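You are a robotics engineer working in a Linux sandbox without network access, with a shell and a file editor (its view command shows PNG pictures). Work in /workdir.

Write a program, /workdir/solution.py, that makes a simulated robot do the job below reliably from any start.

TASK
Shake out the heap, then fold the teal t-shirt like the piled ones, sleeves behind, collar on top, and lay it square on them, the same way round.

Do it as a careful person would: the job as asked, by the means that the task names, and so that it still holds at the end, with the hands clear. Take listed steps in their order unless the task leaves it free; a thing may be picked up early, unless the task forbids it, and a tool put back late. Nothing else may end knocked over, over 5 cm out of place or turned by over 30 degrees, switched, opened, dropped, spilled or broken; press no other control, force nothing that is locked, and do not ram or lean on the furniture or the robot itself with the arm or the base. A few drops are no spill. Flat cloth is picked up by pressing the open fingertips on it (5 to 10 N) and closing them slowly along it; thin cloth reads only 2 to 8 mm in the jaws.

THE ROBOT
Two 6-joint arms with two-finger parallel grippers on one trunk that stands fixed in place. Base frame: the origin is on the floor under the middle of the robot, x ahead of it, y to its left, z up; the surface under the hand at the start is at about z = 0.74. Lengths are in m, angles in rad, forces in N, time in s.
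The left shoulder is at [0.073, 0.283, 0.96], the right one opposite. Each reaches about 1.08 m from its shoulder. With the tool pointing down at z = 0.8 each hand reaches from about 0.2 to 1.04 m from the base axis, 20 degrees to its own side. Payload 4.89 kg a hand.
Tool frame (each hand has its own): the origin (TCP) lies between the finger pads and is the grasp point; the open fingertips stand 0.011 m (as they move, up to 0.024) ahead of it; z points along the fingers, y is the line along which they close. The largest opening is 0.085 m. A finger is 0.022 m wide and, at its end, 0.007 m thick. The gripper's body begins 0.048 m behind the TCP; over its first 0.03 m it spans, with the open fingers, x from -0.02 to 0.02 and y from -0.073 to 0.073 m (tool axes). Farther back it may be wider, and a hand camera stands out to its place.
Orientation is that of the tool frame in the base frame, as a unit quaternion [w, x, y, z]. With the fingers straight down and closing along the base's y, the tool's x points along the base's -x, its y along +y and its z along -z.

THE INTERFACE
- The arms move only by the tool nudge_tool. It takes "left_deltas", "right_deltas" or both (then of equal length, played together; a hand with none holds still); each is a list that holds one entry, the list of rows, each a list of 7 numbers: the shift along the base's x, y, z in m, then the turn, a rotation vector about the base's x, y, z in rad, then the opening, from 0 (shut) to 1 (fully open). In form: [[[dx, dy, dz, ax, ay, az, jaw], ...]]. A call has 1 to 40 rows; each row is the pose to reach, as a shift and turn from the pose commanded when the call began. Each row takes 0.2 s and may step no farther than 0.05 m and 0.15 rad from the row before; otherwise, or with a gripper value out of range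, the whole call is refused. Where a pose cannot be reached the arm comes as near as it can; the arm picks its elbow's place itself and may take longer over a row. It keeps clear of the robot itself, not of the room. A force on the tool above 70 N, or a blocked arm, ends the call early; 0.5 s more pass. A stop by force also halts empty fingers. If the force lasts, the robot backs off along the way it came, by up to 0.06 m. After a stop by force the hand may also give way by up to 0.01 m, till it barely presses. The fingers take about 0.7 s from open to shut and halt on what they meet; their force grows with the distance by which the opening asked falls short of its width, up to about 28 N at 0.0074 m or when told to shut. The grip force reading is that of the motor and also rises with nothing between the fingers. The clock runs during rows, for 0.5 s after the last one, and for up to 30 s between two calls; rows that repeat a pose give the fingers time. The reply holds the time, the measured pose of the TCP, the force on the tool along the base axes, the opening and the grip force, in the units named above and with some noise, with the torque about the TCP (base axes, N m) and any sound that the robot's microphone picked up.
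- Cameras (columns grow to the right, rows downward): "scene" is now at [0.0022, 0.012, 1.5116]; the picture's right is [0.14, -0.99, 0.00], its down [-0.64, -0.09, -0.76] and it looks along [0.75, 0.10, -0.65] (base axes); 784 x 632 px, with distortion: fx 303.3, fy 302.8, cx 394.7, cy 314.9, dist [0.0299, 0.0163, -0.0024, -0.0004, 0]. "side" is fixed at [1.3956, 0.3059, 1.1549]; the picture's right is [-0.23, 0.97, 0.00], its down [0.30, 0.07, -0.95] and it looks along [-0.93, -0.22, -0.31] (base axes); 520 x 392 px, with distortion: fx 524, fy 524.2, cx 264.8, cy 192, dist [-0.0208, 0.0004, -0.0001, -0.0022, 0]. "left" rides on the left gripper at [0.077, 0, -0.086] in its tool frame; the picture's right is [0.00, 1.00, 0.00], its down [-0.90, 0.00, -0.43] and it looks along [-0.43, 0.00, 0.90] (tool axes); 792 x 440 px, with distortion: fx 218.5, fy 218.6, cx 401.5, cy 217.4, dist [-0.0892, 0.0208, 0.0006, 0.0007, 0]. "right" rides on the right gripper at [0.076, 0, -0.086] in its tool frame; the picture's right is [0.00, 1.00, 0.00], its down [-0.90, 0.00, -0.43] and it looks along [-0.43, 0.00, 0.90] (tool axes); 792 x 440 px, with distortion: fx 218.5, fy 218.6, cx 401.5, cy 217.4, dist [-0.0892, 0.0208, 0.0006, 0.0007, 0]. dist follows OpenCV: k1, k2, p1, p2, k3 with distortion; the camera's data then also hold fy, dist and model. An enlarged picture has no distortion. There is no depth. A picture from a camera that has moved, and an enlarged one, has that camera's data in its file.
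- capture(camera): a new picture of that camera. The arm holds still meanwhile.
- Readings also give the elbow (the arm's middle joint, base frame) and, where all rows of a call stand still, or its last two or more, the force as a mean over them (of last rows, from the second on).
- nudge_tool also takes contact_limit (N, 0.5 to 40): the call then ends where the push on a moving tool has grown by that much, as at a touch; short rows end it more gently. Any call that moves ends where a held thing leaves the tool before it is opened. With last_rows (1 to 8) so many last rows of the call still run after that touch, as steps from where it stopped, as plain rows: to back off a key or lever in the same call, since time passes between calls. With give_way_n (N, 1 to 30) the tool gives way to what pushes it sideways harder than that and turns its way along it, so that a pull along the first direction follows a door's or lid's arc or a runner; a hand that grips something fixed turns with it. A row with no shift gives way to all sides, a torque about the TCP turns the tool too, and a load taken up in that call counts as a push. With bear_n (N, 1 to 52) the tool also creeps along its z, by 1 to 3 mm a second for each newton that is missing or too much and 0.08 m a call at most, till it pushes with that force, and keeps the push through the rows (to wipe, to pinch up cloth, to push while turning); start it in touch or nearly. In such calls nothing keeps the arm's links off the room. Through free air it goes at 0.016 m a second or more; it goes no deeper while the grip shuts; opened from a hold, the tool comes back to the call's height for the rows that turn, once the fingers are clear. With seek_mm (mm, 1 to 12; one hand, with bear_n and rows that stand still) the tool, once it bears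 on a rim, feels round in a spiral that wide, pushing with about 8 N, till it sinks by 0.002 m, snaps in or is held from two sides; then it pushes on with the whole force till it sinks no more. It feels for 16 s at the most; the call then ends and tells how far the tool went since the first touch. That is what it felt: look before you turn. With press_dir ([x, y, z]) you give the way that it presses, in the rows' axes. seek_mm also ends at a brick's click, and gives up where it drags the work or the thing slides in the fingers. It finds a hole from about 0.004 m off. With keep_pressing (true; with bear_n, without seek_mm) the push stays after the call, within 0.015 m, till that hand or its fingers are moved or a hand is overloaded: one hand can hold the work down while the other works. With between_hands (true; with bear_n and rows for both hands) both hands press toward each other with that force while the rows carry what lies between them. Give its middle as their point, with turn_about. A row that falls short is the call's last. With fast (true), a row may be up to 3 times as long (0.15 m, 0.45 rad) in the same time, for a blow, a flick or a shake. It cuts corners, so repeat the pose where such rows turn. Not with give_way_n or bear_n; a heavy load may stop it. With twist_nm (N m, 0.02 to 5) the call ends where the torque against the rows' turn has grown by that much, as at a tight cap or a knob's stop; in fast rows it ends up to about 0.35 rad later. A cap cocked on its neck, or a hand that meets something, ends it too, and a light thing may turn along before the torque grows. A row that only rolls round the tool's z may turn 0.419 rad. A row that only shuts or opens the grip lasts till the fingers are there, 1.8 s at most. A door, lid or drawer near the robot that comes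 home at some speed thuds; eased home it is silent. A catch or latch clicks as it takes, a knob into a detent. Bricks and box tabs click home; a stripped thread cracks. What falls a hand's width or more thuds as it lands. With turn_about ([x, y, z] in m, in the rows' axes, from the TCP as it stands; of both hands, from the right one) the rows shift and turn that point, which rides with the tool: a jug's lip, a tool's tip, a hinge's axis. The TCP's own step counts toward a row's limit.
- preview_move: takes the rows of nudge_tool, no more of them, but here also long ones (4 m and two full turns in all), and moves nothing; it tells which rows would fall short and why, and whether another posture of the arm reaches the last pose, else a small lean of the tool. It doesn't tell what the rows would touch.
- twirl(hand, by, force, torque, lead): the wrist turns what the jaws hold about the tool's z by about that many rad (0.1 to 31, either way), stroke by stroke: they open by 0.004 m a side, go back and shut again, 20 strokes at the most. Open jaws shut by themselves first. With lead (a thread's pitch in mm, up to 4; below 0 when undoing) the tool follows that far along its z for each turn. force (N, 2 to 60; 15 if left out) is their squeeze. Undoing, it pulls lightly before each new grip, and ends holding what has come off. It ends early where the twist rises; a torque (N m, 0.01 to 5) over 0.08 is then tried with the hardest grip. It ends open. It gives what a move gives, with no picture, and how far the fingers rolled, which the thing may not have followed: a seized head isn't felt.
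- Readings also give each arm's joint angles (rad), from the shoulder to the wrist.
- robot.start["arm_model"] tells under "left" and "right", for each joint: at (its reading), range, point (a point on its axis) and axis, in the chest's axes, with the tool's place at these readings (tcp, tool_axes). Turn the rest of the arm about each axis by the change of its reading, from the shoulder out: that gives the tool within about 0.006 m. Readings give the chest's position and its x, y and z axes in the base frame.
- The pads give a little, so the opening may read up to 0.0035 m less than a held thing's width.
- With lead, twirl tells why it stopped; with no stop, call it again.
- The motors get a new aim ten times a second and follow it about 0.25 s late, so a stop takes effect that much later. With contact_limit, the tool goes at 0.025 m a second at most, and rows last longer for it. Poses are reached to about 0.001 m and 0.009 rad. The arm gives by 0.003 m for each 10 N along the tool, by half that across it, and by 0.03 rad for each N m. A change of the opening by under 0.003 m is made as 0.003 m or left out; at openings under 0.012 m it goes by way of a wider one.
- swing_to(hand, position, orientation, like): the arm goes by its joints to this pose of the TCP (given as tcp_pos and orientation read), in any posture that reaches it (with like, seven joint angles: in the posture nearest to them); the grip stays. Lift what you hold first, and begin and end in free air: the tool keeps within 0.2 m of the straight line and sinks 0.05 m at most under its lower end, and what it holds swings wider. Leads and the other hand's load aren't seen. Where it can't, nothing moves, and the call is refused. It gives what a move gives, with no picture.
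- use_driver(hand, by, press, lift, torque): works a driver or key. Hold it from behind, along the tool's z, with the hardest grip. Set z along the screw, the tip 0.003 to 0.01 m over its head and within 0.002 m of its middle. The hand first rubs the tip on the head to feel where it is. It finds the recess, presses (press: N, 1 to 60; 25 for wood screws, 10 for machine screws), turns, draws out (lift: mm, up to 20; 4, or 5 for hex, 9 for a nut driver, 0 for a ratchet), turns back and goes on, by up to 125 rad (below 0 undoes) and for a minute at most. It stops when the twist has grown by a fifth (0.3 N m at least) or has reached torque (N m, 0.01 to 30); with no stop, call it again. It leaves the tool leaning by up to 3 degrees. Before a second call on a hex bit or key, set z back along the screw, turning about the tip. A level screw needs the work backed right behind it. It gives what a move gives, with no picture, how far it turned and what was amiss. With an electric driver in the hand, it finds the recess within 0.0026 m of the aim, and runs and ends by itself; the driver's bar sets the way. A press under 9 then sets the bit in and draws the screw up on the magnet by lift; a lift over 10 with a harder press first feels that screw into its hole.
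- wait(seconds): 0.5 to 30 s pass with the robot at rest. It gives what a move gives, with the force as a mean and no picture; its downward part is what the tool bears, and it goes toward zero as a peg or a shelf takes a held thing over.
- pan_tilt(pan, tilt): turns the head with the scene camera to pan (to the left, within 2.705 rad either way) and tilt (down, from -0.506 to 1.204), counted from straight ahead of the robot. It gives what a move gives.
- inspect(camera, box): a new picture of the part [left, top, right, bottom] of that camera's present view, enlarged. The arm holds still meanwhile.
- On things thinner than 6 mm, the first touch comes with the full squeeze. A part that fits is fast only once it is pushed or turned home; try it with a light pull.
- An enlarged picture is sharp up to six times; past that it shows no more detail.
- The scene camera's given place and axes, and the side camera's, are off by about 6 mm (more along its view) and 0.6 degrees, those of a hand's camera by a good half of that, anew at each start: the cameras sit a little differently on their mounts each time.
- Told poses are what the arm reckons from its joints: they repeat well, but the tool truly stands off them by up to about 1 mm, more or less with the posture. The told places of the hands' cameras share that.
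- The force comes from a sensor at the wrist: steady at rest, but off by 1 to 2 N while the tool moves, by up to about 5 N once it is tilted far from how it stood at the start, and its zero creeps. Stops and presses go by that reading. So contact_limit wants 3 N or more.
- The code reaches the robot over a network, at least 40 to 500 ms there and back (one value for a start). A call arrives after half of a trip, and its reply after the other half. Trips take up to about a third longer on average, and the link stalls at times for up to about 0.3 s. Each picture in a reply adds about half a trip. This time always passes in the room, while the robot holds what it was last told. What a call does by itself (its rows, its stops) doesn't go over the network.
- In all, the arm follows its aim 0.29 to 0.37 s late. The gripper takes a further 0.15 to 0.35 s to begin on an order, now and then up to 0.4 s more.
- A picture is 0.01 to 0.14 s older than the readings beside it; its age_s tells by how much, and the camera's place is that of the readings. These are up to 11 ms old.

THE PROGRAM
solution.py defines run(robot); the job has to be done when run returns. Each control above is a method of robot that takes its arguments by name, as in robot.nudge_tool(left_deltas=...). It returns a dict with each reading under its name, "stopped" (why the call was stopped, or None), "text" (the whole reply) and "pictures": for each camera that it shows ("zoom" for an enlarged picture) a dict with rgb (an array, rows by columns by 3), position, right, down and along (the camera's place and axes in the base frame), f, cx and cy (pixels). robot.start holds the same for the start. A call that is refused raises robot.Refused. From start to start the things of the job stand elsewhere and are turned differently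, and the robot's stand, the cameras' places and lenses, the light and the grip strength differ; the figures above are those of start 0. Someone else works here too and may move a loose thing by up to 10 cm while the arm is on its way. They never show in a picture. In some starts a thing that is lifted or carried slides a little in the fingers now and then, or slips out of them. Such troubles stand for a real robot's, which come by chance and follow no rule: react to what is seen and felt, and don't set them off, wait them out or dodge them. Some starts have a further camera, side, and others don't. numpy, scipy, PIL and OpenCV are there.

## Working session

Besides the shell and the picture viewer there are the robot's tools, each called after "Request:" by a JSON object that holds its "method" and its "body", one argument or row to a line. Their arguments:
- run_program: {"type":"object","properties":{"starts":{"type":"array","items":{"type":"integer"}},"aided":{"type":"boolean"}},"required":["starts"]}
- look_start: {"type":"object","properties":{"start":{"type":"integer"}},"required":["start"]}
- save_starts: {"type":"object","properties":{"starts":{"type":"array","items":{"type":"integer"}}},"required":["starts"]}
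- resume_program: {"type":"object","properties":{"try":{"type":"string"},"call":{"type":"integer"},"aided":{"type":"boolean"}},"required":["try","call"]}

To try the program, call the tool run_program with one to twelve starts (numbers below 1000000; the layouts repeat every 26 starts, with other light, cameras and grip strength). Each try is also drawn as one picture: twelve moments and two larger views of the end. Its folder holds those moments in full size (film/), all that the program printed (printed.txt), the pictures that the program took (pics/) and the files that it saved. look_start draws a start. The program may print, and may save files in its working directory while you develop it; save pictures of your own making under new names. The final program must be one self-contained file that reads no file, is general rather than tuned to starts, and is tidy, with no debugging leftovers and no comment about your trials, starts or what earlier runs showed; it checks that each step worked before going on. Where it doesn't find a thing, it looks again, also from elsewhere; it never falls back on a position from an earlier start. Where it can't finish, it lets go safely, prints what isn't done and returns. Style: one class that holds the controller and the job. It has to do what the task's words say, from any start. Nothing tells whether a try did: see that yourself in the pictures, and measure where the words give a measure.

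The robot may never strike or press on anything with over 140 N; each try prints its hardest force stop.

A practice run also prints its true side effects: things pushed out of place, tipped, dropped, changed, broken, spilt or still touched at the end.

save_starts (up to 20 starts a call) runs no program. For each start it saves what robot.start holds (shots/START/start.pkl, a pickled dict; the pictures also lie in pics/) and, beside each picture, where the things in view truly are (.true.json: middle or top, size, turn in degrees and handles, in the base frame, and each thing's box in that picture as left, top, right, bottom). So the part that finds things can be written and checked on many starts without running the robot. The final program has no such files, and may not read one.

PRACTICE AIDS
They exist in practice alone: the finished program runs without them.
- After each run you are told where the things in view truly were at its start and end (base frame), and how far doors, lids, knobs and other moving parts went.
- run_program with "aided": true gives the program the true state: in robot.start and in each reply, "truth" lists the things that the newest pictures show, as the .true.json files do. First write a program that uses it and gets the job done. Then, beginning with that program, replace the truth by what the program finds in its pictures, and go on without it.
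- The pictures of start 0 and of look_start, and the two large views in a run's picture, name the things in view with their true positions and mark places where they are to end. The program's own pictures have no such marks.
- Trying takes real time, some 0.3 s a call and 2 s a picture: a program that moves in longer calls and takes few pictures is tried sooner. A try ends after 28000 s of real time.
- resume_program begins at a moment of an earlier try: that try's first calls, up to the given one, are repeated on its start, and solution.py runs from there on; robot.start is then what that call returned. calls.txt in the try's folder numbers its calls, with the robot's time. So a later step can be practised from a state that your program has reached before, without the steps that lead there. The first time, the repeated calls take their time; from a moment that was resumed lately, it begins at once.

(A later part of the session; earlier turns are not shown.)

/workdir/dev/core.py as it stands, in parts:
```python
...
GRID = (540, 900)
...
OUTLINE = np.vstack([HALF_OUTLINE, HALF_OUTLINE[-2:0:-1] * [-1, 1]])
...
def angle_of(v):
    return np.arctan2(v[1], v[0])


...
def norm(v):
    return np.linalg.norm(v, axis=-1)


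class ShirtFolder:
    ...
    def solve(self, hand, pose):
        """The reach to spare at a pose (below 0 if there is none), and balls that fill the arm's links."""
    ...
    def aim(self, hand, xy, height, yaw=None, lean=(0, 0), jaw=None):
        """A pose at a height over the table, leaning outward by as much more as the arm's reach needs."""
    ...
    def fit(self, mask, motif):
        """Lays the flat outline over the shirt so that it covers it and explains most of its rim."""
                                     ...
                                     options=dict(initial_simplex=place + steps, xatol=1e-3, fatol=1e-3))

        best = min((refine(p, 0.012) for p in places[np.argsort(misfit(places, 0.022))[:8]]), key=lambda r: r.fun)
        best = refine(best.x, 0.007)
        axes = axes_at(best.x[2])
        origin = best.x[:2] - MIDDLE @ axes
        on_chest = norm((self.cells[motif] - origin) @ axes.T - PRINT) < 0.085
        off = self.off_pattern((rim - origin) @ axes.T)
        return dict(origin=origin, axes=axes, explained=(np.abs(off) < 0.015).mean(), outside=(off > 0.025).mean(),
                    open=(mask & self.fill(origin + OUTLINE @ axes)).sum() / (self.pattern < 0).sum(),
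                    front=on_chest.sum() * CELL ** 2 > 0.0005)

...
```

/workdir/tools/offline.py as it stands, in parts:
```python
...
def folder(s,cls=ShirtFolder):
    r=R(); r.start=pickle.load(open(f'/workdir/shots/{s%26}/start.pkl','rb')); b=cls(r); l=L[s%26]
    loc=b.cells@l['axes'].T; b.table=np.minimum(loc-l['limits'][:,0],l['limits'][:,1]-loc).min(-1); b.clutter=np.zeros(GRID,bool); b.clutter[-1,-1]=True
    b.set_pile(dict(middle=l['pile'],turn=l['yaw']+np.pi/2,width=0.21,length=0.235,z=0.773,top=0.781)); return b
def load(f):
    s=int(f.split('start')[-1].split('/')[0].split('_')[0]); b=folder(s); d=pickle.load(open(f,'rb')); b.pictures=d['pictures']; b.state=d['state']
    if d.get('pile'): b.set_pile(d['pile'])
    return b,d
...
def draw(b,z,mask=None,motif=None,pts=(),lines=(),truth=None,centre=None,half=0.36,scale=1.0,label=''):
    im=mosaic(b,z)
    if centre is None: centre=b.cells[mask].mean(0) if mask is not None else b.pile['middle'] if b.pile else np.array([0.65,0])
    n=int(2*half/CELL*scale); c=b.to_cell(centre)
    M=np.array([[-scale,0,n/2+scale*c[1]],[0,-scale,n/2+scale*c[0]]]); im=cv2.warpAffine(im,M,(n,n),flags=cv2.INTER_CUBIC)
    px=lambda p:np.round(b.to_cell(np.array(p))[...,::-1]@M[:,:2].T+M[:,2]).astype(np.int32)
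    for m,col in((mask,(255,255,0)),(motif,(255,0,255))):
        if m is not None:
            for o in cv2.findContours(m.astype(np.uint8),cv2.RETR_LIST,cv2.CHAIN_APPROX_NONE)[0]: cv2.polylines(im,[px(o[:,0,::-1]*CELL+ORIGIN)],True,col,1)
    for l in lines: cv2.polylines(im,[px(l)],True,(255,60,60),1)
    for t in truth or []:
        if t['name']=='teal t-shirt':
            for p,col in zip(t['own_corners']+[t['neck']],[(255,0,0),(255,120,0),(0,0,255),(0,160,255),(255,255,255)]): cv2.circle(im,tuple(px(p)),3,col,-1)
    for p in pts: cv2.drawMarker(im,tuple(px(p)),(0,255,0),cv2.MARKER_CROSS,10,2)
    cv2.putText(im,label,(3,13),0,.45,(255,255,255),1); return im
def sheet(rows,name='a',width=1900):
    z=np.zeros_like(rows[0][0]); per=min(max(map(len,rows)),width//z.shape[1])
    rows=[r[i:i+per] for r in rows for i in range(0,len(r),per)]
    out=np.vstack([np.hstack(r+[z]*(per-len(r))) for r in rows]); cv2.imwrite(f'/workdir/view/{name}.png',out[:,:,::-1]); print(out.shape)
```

View /workdir/view/a.png

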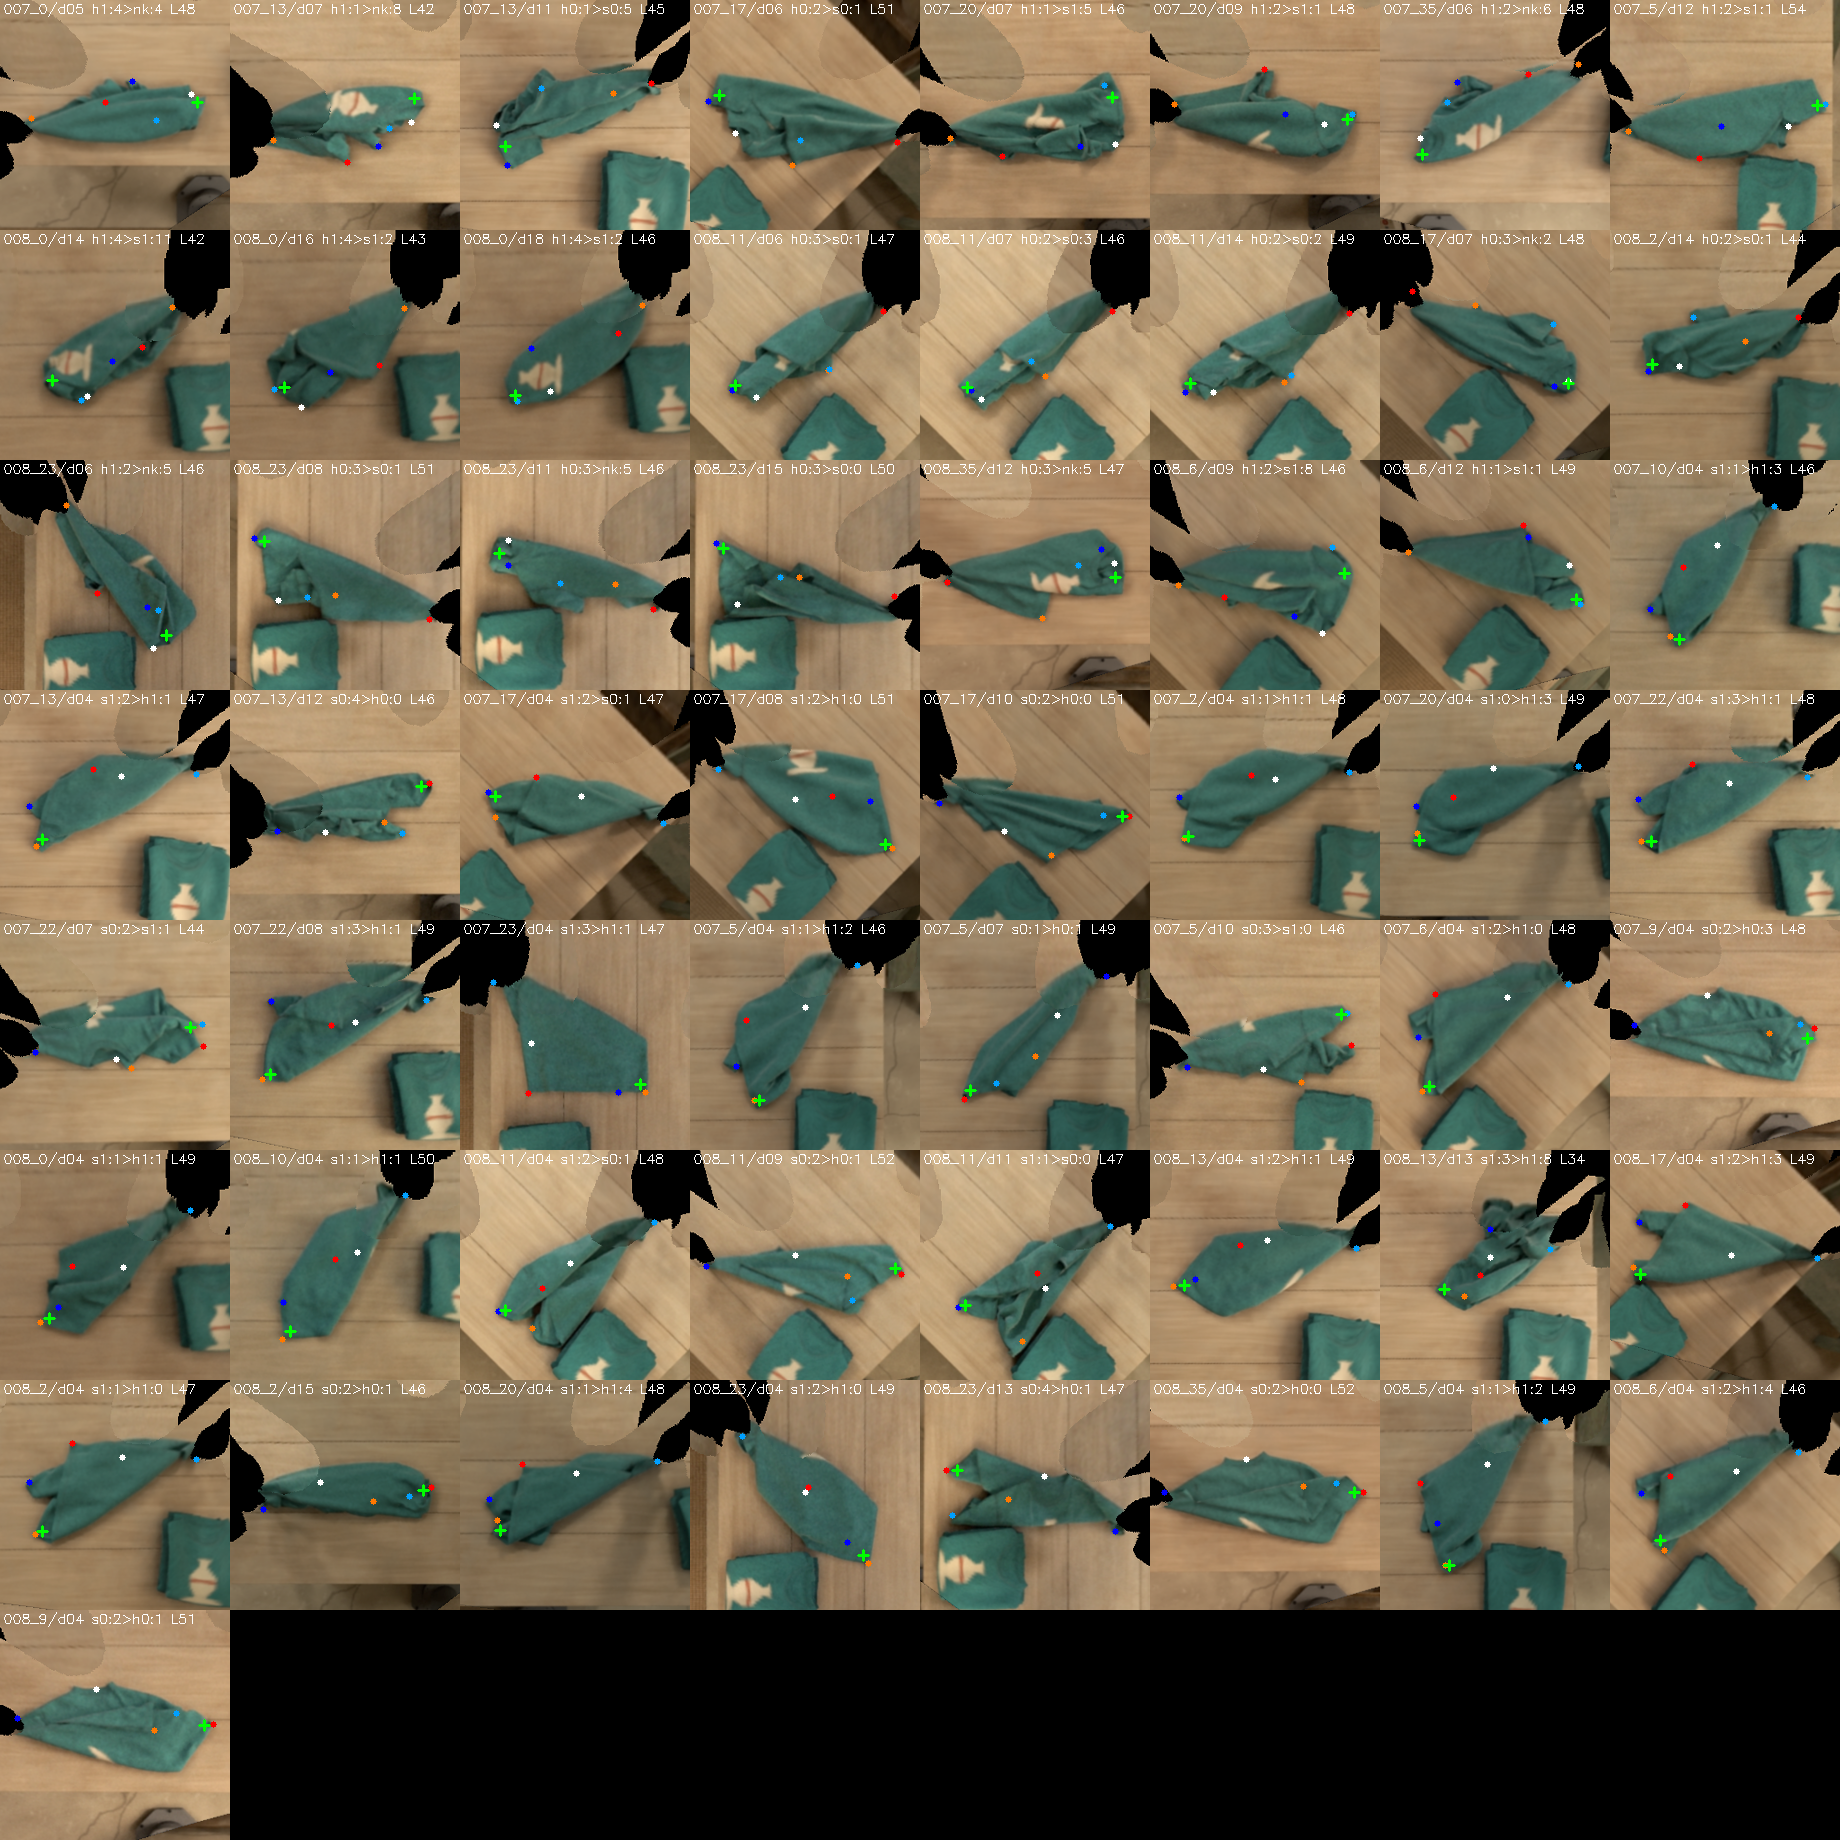

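```bash
cd /workdir/tools; cat > t_loc.py <<'E'
from offline import *
ims=[]; mm=lambda a:np.round(np.array(a)*1000).astype(int).tolist()
for f in [f for g in sys.argv[1:] for f in sorted(glob.glob(g))]:
    b,d=load(f); T=[t for t in d['truth'] or [] if t['name']=='teal t-shirt'][0]; un=lambda m:np.unpackbits(m)[:GRID[0]*GRID[1]].reshape(GRID)>0
    m,mo=un(d['mask']),un(d['motif']); fit=b.fit(m,mo); loc=lambda p:(np.array(p)[...,:2]-fit['origin'])@fit['axes'].T
    H=loc(T['own_corners'][:2]); H=H[np.argsort(H[:,0])]
    print(f.split('runs/')[1][:-4].replace('start',''),'open %.2f expl %.2f'%(fit['open'],fit['explained']),'neck',mm(loc(T['neck'])),'hem',mm(H),'print',mm(loc(b.cells[mo].mean(0))) if mo.any() else None)
    im=draw(b,0.744,m,None,[],[fit['origin']+OUTLINE@fit['axes']],d['truth'],centre=np.array(T['neck'][:2]),half=0.2,scale=1.9); n=im.shape[0]
    im=cv2.warpAffine(im,cv2.getRotationMatrix2D((n/2,n/2),-np.degrees(angle_of(fit['axes'][1])),1),(n,n))[n//2-30:n//2+110]; im=np.ascontiguousarray(im); cv2.putText(im,f.split('runs/')[1][:-4].replace('start',''),(3,135),0,.45,(255,255,0),1); ims.append(im)
sheet([ims])
E
python t_loc.py '/workdir/runs/008*/d*fit-sp*.pkl'
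```

```text
008_0/d06_fit-sp open 0.83 expl 0.63 neck [38, -4] hem [[-116, -453], [155, -461]] print [25, -166]
008_0/d07_fit-spA open 0.94 expl 0.89 neck [15, 1] hem [[-171, -456], [145, -474]] print [2, -166]
008_10/d06_fit-sp open 0.83 expl 0.49 neck [-1, -2] hem [[-95, -443], [142, -464]] print [-3, -168]
008_10/d07_fit-sp open 0.83 expl 0.64 neck [0, -5] hem [[-92, -436], [140, -461]] print [-2, -171]
008_13/d06_fit-sp open 0.90 expl 0.85 neck [4, 0] hem [[-136, -466], [181, -455]] print [6, -165]
008_17/d06_fit-sp open 0.71 expl 0.61 neck [9, 2] hem [[-168, -456], [33, -450]] print [-12, -159]
008_17/d09_fit-sp open 0.78 expl 0.58 neck [25, 2] hem [[-91, -452], [171, -449]] print [29, -178]
008_17/d10_fit-sp open 0.77 expl 0.61 neck [24, 0] hem [[-107, -449], [174, -458]] print [31, -178]
008_17/d11_fit-sp open 0.80 expl 0.63 neck [8, 7] hem [[-109, -449], [163, -455]] print [10, -176]
008_2/d06_fit-sp open 0.91 expl 0.88 neck [11, 2] hem [[-149, -458], [174, -458]] print [15, -159]
008_20/d06_fit-sp open 0.84 expl 0.62 neck [-10, -1] hem [[-128, -435], [103, -465]] print [-4, -158]
008_20/d07_fit-spA open 0.85 expl 0.74 neck [2, -2] hem [[-128, -448], [142, -461]] print [23, -162]
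008_23/d10_fit-sp open 0.65 expl 0.42 neck [5, 1] hem [[-85, -465], [170, -323]] print [28, -153]
008_35/d06_fit-sp open 0.93 expl 0.88 neck [2, 3] hem [[-184, -467], [137, -469]] print [-3, -169]
008_35/d14_fit-spA open 0.92 expl 0.85 neck [-7, 8] hem [[-161, -455], [161, -456]] print None
008_5/d06_fit-sp open 0.72 expl 0.64 neck [-31, 10] hem [[-174, -453], [59, -444]] print [-34, -185]
008_5/d07_fit-spA open 0.87 expl 0.74 neck [-3, 10] hem [[-165, -457], [174, -455]] print [4, -170]
008_6/d06_fit-sp open 0.76 expl 0.64 neck [75, -1] hem [[-120, -449], [168, -429]] print [31, -162]
008_6/d07_fit-sp open 0.75 expl 0.60 neck [44, 2] hem [[-96, -451], [176, -446]] print [40, -163]
008_6/d08_fit-sp open 0.72 expl 0.58 neck [73, -6] hem [[-72, -449], [179, -458]] print [53, -172]
008_9/d06_fit-sp open 0.90 expl 0.82 neck [0, -4] hem [[-166, -482], [92, -457]] print [-1, -174]
(560, 1824, 3)
```

View /workdir/view/a.png

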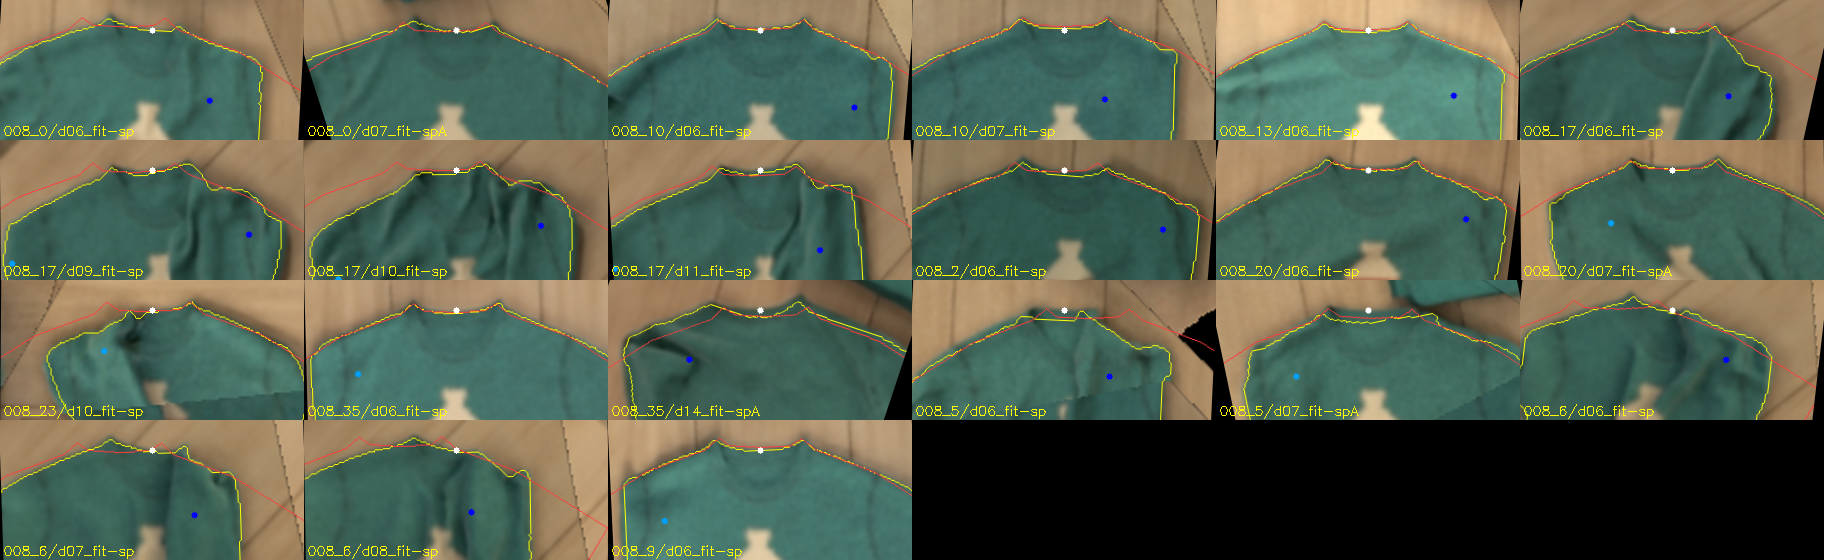

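```bash
cd /workdir/tools; cat > /tmp/t.py <<'E'
import sys; sys.path.insert(0,'/workdir/tools')
from offline import *
b=folder(6); h='left'; base=b.arms[h]['base']; print(b.arms[h])
for z in (0.03,0.1,0.2,0.3,0.4,0.5,0.56):
    r=max(r for r in np.arange(0.7,1.3,0.005) if b.solve(h,b.aim(h,base[:2]+[r,0],z))[0]>0.004); p=b.aim(h,base[:2]+[r,0],z)
    print(z,round(r,3),'lean',round(norm(p[4:6]),2),[round(norm(b.aim(h,base[:2]+[q,0],z)[4:6]),2) for q in (0.8,0.85,0.9,0.95,1.0)])
E
python /tmp/t.py
```

```text
{'base': array([0.06, 0.42, 0.96]), 'upper': 0.42500308351262944, 'fore': 0.39199191223402147, 'offset': -0.13399944, 'wrist': 0.09999002999999994, 'tool': 0.24204792}
0.03 1.04 lean 0.7 [0.0, 0.0, 0.0, 0.2, 0.45]
0.1 1.06 lean 0.9 [0.0, 0.0, 0.0, 0.2, 0.45]
0.2 1.07 lean 1.05 [0.0, 0.0, 0.1, 0.3, 0.5]
0.3 1.07 lean 1.2 [0.0, 0.05, 0.25, 0.4, 0.65]
0.4 1.055 lean 1.25 [0.05, 0.2, 0.4, 0.6, 0.8]
0.5 1.03 lean 1.3 [0.25, 0.45, 0.6, 0.8, 1.05]
0.56 1.01 lean 1.3 [0.4, 0.55, 0.75, 0.95, 1.2]
```

```bash
cd /workdir/runs; for s in 0 5 9 10 17; do echo == $s; grep -h "^SIDEFOLD\|^strip-" 008_start$s/log.txt | sed "s/'axes'.*'collar'/collar/" | cut -c1-420; done; grep -n "^[A-Z_]* = " ../dev/core_007.py | sed -n '12,30p'; sed -n '/def side_foldings/,/yield/p' ../dev/core_007.py; cd ../tools; python t_strip.py '/workdir/runs/007*/d*strip*.pkl' | cut -c1-140
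```

```text
== 0
SIDEFOLD -side {'left': array([ 0.098, -0.435]), 'right': array([ 0.098, -0.028])} {'left': array([0.76 , 0.433, 0.76 , 1.26 , 0.   , 0.   , 0.6  ]), 'right': array([0.636, 0.049, 0.76 , 1.26 , 0.   , 0.   , 0.6  ])}
strip-side {'mark': [0.698, 0.184], collar: 0.172, 'hem': -0.305, 'edges': {1: [-0.016, 0.11], -1: [0.002, -0.089]}, 'widths': [0.198, 0.205], 'ragged': {1: 0.003, -1: 0.004}, 'offset': -0.01, 'near': [0.089, 0.089, 0.09], 'far': [0.108, 0.11, 0.115], 'far_error': 0.0}
SIDEFOLD -sideA {'left': array([-0.108, -0.45 ]), 'right': array([-0.101, -0.033])} {'left': array([ 0.752,  0.482,  0.763,  1.736, -0.   ,  0.   ,  0.6  ]), 'right': array([ 0.815,  0.069,  0.763,  1.736, -0.   ,  0.   ,  0.6  ])}
strip-sideA {'mark': [0.724, 0.178], collar: 0.172, 'hem': -0.307, 'edges': {1: [-0.01, 0.099], -1: [-0.003, -0.103]}, 'widths': [0.201, 0.204], 'ragged': {1: 0.006, -1: 0.003}, 'offset': 0.002, 'near': [0.097, 0.099, 0.102], 'far': [0.104, 0.103, 0.102], 'far_error': 0.004}
== 5
SIDEFOLD -side {'left': array([ 0.098, -0.435]), 'right': array([ 0.098, -0.028])} {'left': array([0.561, 0.682, 0.76 , 1.366, 0.   , 0.   , 0.6  ]), 'right': array([0.478, 0.284, 0.76 , 1.366, 0.   , 0.   , 0.6  ])}
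strip-side {'mark': [0.706, 0.233], collar: 0.176, 'hem': -0.306, 'edges': {1: [0.006, 0.111], -1: [0.018, -0.087]}, 'widths': [0.196, 0.201], 'ragged': {1: 0.006, -1: 0.004}, 'offset': -0.012, 'near': [0.084, 0.087, 0.092], 'far': [0.111, 0.111, 0.109], 'far_error': 0.0}
SIDEFOLD -sideA {'left': array([-0.102, -0.451]), 'right': array([-0.104, -0.029])} {'left': array([ 0.744,  0.53 ,  0.763,  1.746, -0.   ,  0.   ,  0.6  ]), 'right': array([ 0.82 ,  0.112,  0.765,  1.746, -0.044,  0.246,  0.6  ])}
strip-sideA {'mark': [0.734, 0.211], collar: 0.177, 'hem': -0.305, 'edges': {1: [-0.022, 0.091], -1: [0.026, -0.122]}, 'widths': [0.206, 0.226], 'ragged': {1: 0.009, -1: 0.004}, 'offset': 0.016, 'near': [0.088, 0.091, 0.097], 'far': [0.118, 0.122, 0.129], 'far_error': 0.004}
== 9
SIDEFOLD -side {'left': array([-0.098, -0.028]), 'right': array([-0.098, -0.435])} {'left': array([ 0.685,  0.235,  0.76 , -1.617, -0.   , -0.   ,  0.6  ]), 'right': array([ 0.666, -0.172,  0.76 ,  1.525,  0.   ,  0.   ,  0.6  ])}
strip-side {'mark': [0.78, 0.075], collar: 0.178, 'hem': -0.299, 'edges': {1: [-0.027, 0.094], -1: [-0.015, -0.118]}, 'widths': [0.211, 0.216], 'ragged': {1: 0.007, -1: 0.006}, 'offset': 0.012, 'near': [0.091, 0.094, 0.102], 'far': [0.12, 0.118, 0.114], 'far_error': 0.0}
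SIDEFOLD -side {'left': array([-0.084, -0.027]), 'right': array([-0.095, -0.444])} {'left': array([0.749, 0.23 , 0.763, 1.244, 0.   , 0.   , 0.6  ]), 'right': array([ 0.605, -0.161,  0.763,  1.244,  0.   ,  0.   ,  0.6  ])}
strip-side {'mark': [0.773, 0.094], collar: 0.179, 'hem': -0.301, 'edges': {1: [-0.001, 0.085], -1: [-0.035, -0.132]}, 'widths': [0.221, 0.207], 'ragged': {1: 0.006, -1: 0.008}, 'offset': 0.024, 'near': [0.084, 0.085, 0.085], 'far': [0.137, 0.132, 0.122], 'far_error': 0.009}
== 10
SIDEFOLD -side {'left': array([ 0.098, -0.435]), 'right': array([ 0.098, -0.028])} {'left': array([ 0.566,  0.494,  0.76 ,  1.593, -0.   ,  0.   ,  0.6  ]), 'right': array([ 0.575,  0.1  ,  0.76 ,  1.593, -0.   ,  0.   ,  0.6  ])}
strip-side {'mark': [0.625, 0.243], collar: 0.177, 'hem': -0.289, 'edges': {1: [0.026, 0.122], -1: [0.01, -0.096]}, 'widths': [0.221, 0.214], 'ragged': {1: 0.014, -1: 0.005}, 'offset': -0.013, 'near': [0.095, 0.096, 0.099], 'far': [0.126, 0.122, 0.115], 'far_error': 0.0}
SIDEFOLD -side {'left': array([ 0.092, -0.434]), 'right': array([ 0.088, -0.028])} {'left': array([ 0.461,  0.471,  0.763,  1.913, -0.   ,  0.   ,  0.6  ]), 'right': array([ 0.601,  0.089,  0.763,  1.913, -0.   ,  0.   ,  0.6  ])}
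strip-side {'mark': [0.612, 0.228], collar: 0.179, 'hem': -0.291, 'edges': {1: [0.037, 0.146], -1: [0.01, -0.087]}, 'widths': [0.237, 0.226], 'ragged': {1: 0.015, -1: 0.006}, 'offset': -0.03, 'near': [0.085, 0.087, 0.089], 'far': [0.152, 0.146, 0.136], 'far_error': 0.011}
== 17
SIDEFOLD -side {'left': array([ 0.098, -0.435]), 'right': array([ 0.098, -0.028])} {'left': array([ 0.806,  0.227,  0.76 , -1.627, -0.   , -0.   ,  0.6  ]), 'right': array([ 0.783, -0.179,  0.76 ,  1.515,  0.   ,  0.   ,  0.6  ])}
strip-side {'mark': [0.817, 0.132], collar: 0.182, 'hem': -0.295, 'edges': {1: [0.036, 0.133], -1: [-0.004, -0.095]}, 'widths': [0.234, 0.217], 'ragged': {1: 0.015, -1: 0.009}, 'offset': -0.019, 'near': [0.096, 0.095, 0.094], 'far': [0.138, 0.133, 0.123], 'far_error': 0.0}
SIDEFOLD -side {'left': array([ 0.087, -0.44 ]), 'right': array([ 0.089, -0.023])} {'left': array([ 0.686,  0.387,  0.763,  1.756,  0.   , -0.   ,  0.6  ]), 'right': array([ 0.761, -0.023,  0.763,  1.756, -0.   ,  0.   ,  0.6  ])}
strip-side {'mark': [0.804, 0.123], collar: 0.183, 'hem': -0.297, 'edges': {1: [0.064, 0.144], -1: [-0.028, -0.086]}, 'widths': [0.243, 0.204], 'ragged': {1: 0.013, -1: 0.013}, 'offset': -0.029, 'near': [0.09, 0.086, 0.078], 'far': [0.153, 0.144, 0.126], 'far_error': 0.014}
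28:OUTLINE = np.vstack([HALF_OUTLINE, HALF_OUTLINE[-2:0:-1] * [-1, 1]])
29:PRINT = np.array([0.0, -0.165])
30:MIDDLE = np.array([0.0, -0.2])
32:SPLAY = 0.17  # how far two hands that work close together lean apart
33:CORNER_JAW = 0.35  # narrow enough to pinch up only the top layer
34:FOLD_JAW = 0.6  # wide enough to pinch up all layers
35:TILT = 0.12  # how much higher the sleeve is held than the hem, as an angle
36:FLING = 0.0
37:HALF_STRIP = 0.096  # from the middle of the shirt to its side folds
38:BULGE = 0.007  # how far a fold rolls out beyond the line where it was pinched
39:FAR = -0.009
40:REVERSE = 0.04
41:SLANT = 0.01
42:TOP_HALF = 0.238  # from the collar to the fold across the shirt
43:TIME_ALLOWED = 600.0
    def side_foldings(self, poses, held):
        """The ways to lift the shirt by one side's fold line and lay it down over its other side."""
        way, collar_hand = self.hang_of(held)
        grip = abs(held["left"][0] + held["right"][0]) / 2
        width = grip + HALF_STRIP + FAR - self.far_error
        far, height = width + REVERSE, grip + SLEEVE[0] + 0.04
        for place, turn, margin in self.strip_sites(held):
            ahead, line = way * heading(turn), turn + np.pi / 2
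            slanted = line - way * SIDE[collar_hand] * SLANT / 0.4
            legs = self.lift_both(poses, place + REVERSE * ahead, height, slanted)
            self.span += 0.003
            top = self.pair(place + REVERSE * ahead, height, slanted)
            arc = [(self.pair(place + a * far * ahead, z * width + 0.02 * (1 - z), line), 0.18)
                   for a, z in ((0.52, 0.76), (0.24, 0.47), (0.08, 0.21))]
            legs += [(top, 0.3), *self.shake(top, 1, 0.04), ({}, 0.5, 4), (self.pair(place + far * ahead, width, slanted), 0.18),
                     ({}, 0.1), *arc, (self.pair(place, 0.032, line), 0.12)]
            if self.gap_on(legs, poses) > 0.012:
                yield margin, legs, place + grip * ahead
007_0/d08_strip-side near [69, 91] far [83, 102] behind [-4, 4] far from hands [156, 188] span 411 ends [166, -303] hem [-59, 45] slv [[59, 
007_0/d09_strip-sideA near [79, 88] far [92, 102] behind [7, 10] far from hands [164, 181] span 412 ends [174, -297] hem [-53, 58] slv [[70,
007_10/d07_strip-side near [88, 84] far [98, 90] behind [2, 14] far from hands [184, 161] span 415 ends [179, -283] hem [-27, 37] slv [[71, 
007_10/d08_strip-side near [86, 72] far [128, 112] behind [31, 17] far from hands [182, 167] span 405 ends [180, -285] hem [-42, 24] slv [[7
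007_2/d07_strip-side near [74, 81] far [108, 101] behind [-1, 6] far from hands [183, 176] span 412 ends [172, -299] hem [-66, 23] slv [[78,
007_2/d08_strip-sideA near [101, 97] far [83, 78] behind [5, 18] far from hands [178, 157] span 415 ends [164, -307] hem [-51, 63] slv [[41,
007_35/d10_strip-sideA near [74, 110] far [66, 87] behind [-12, 1] far from hands [153, 196] span 399 ends [153, -310] hem [-31, 63] slv [[9
007_6/d08_strip-side near [93, 83] far [98, 100] behind [12, 8] far from hands [179, 175] span 411 ends [178, -298] hem [-34, 48] slv [[68, 
007_9/d07_strip-side near [79, 72] far [104, 91] behind [-13, -3] far from hands [196, 165] span 385 ends [172, -294] hem [-86, 16] slv [[48
```

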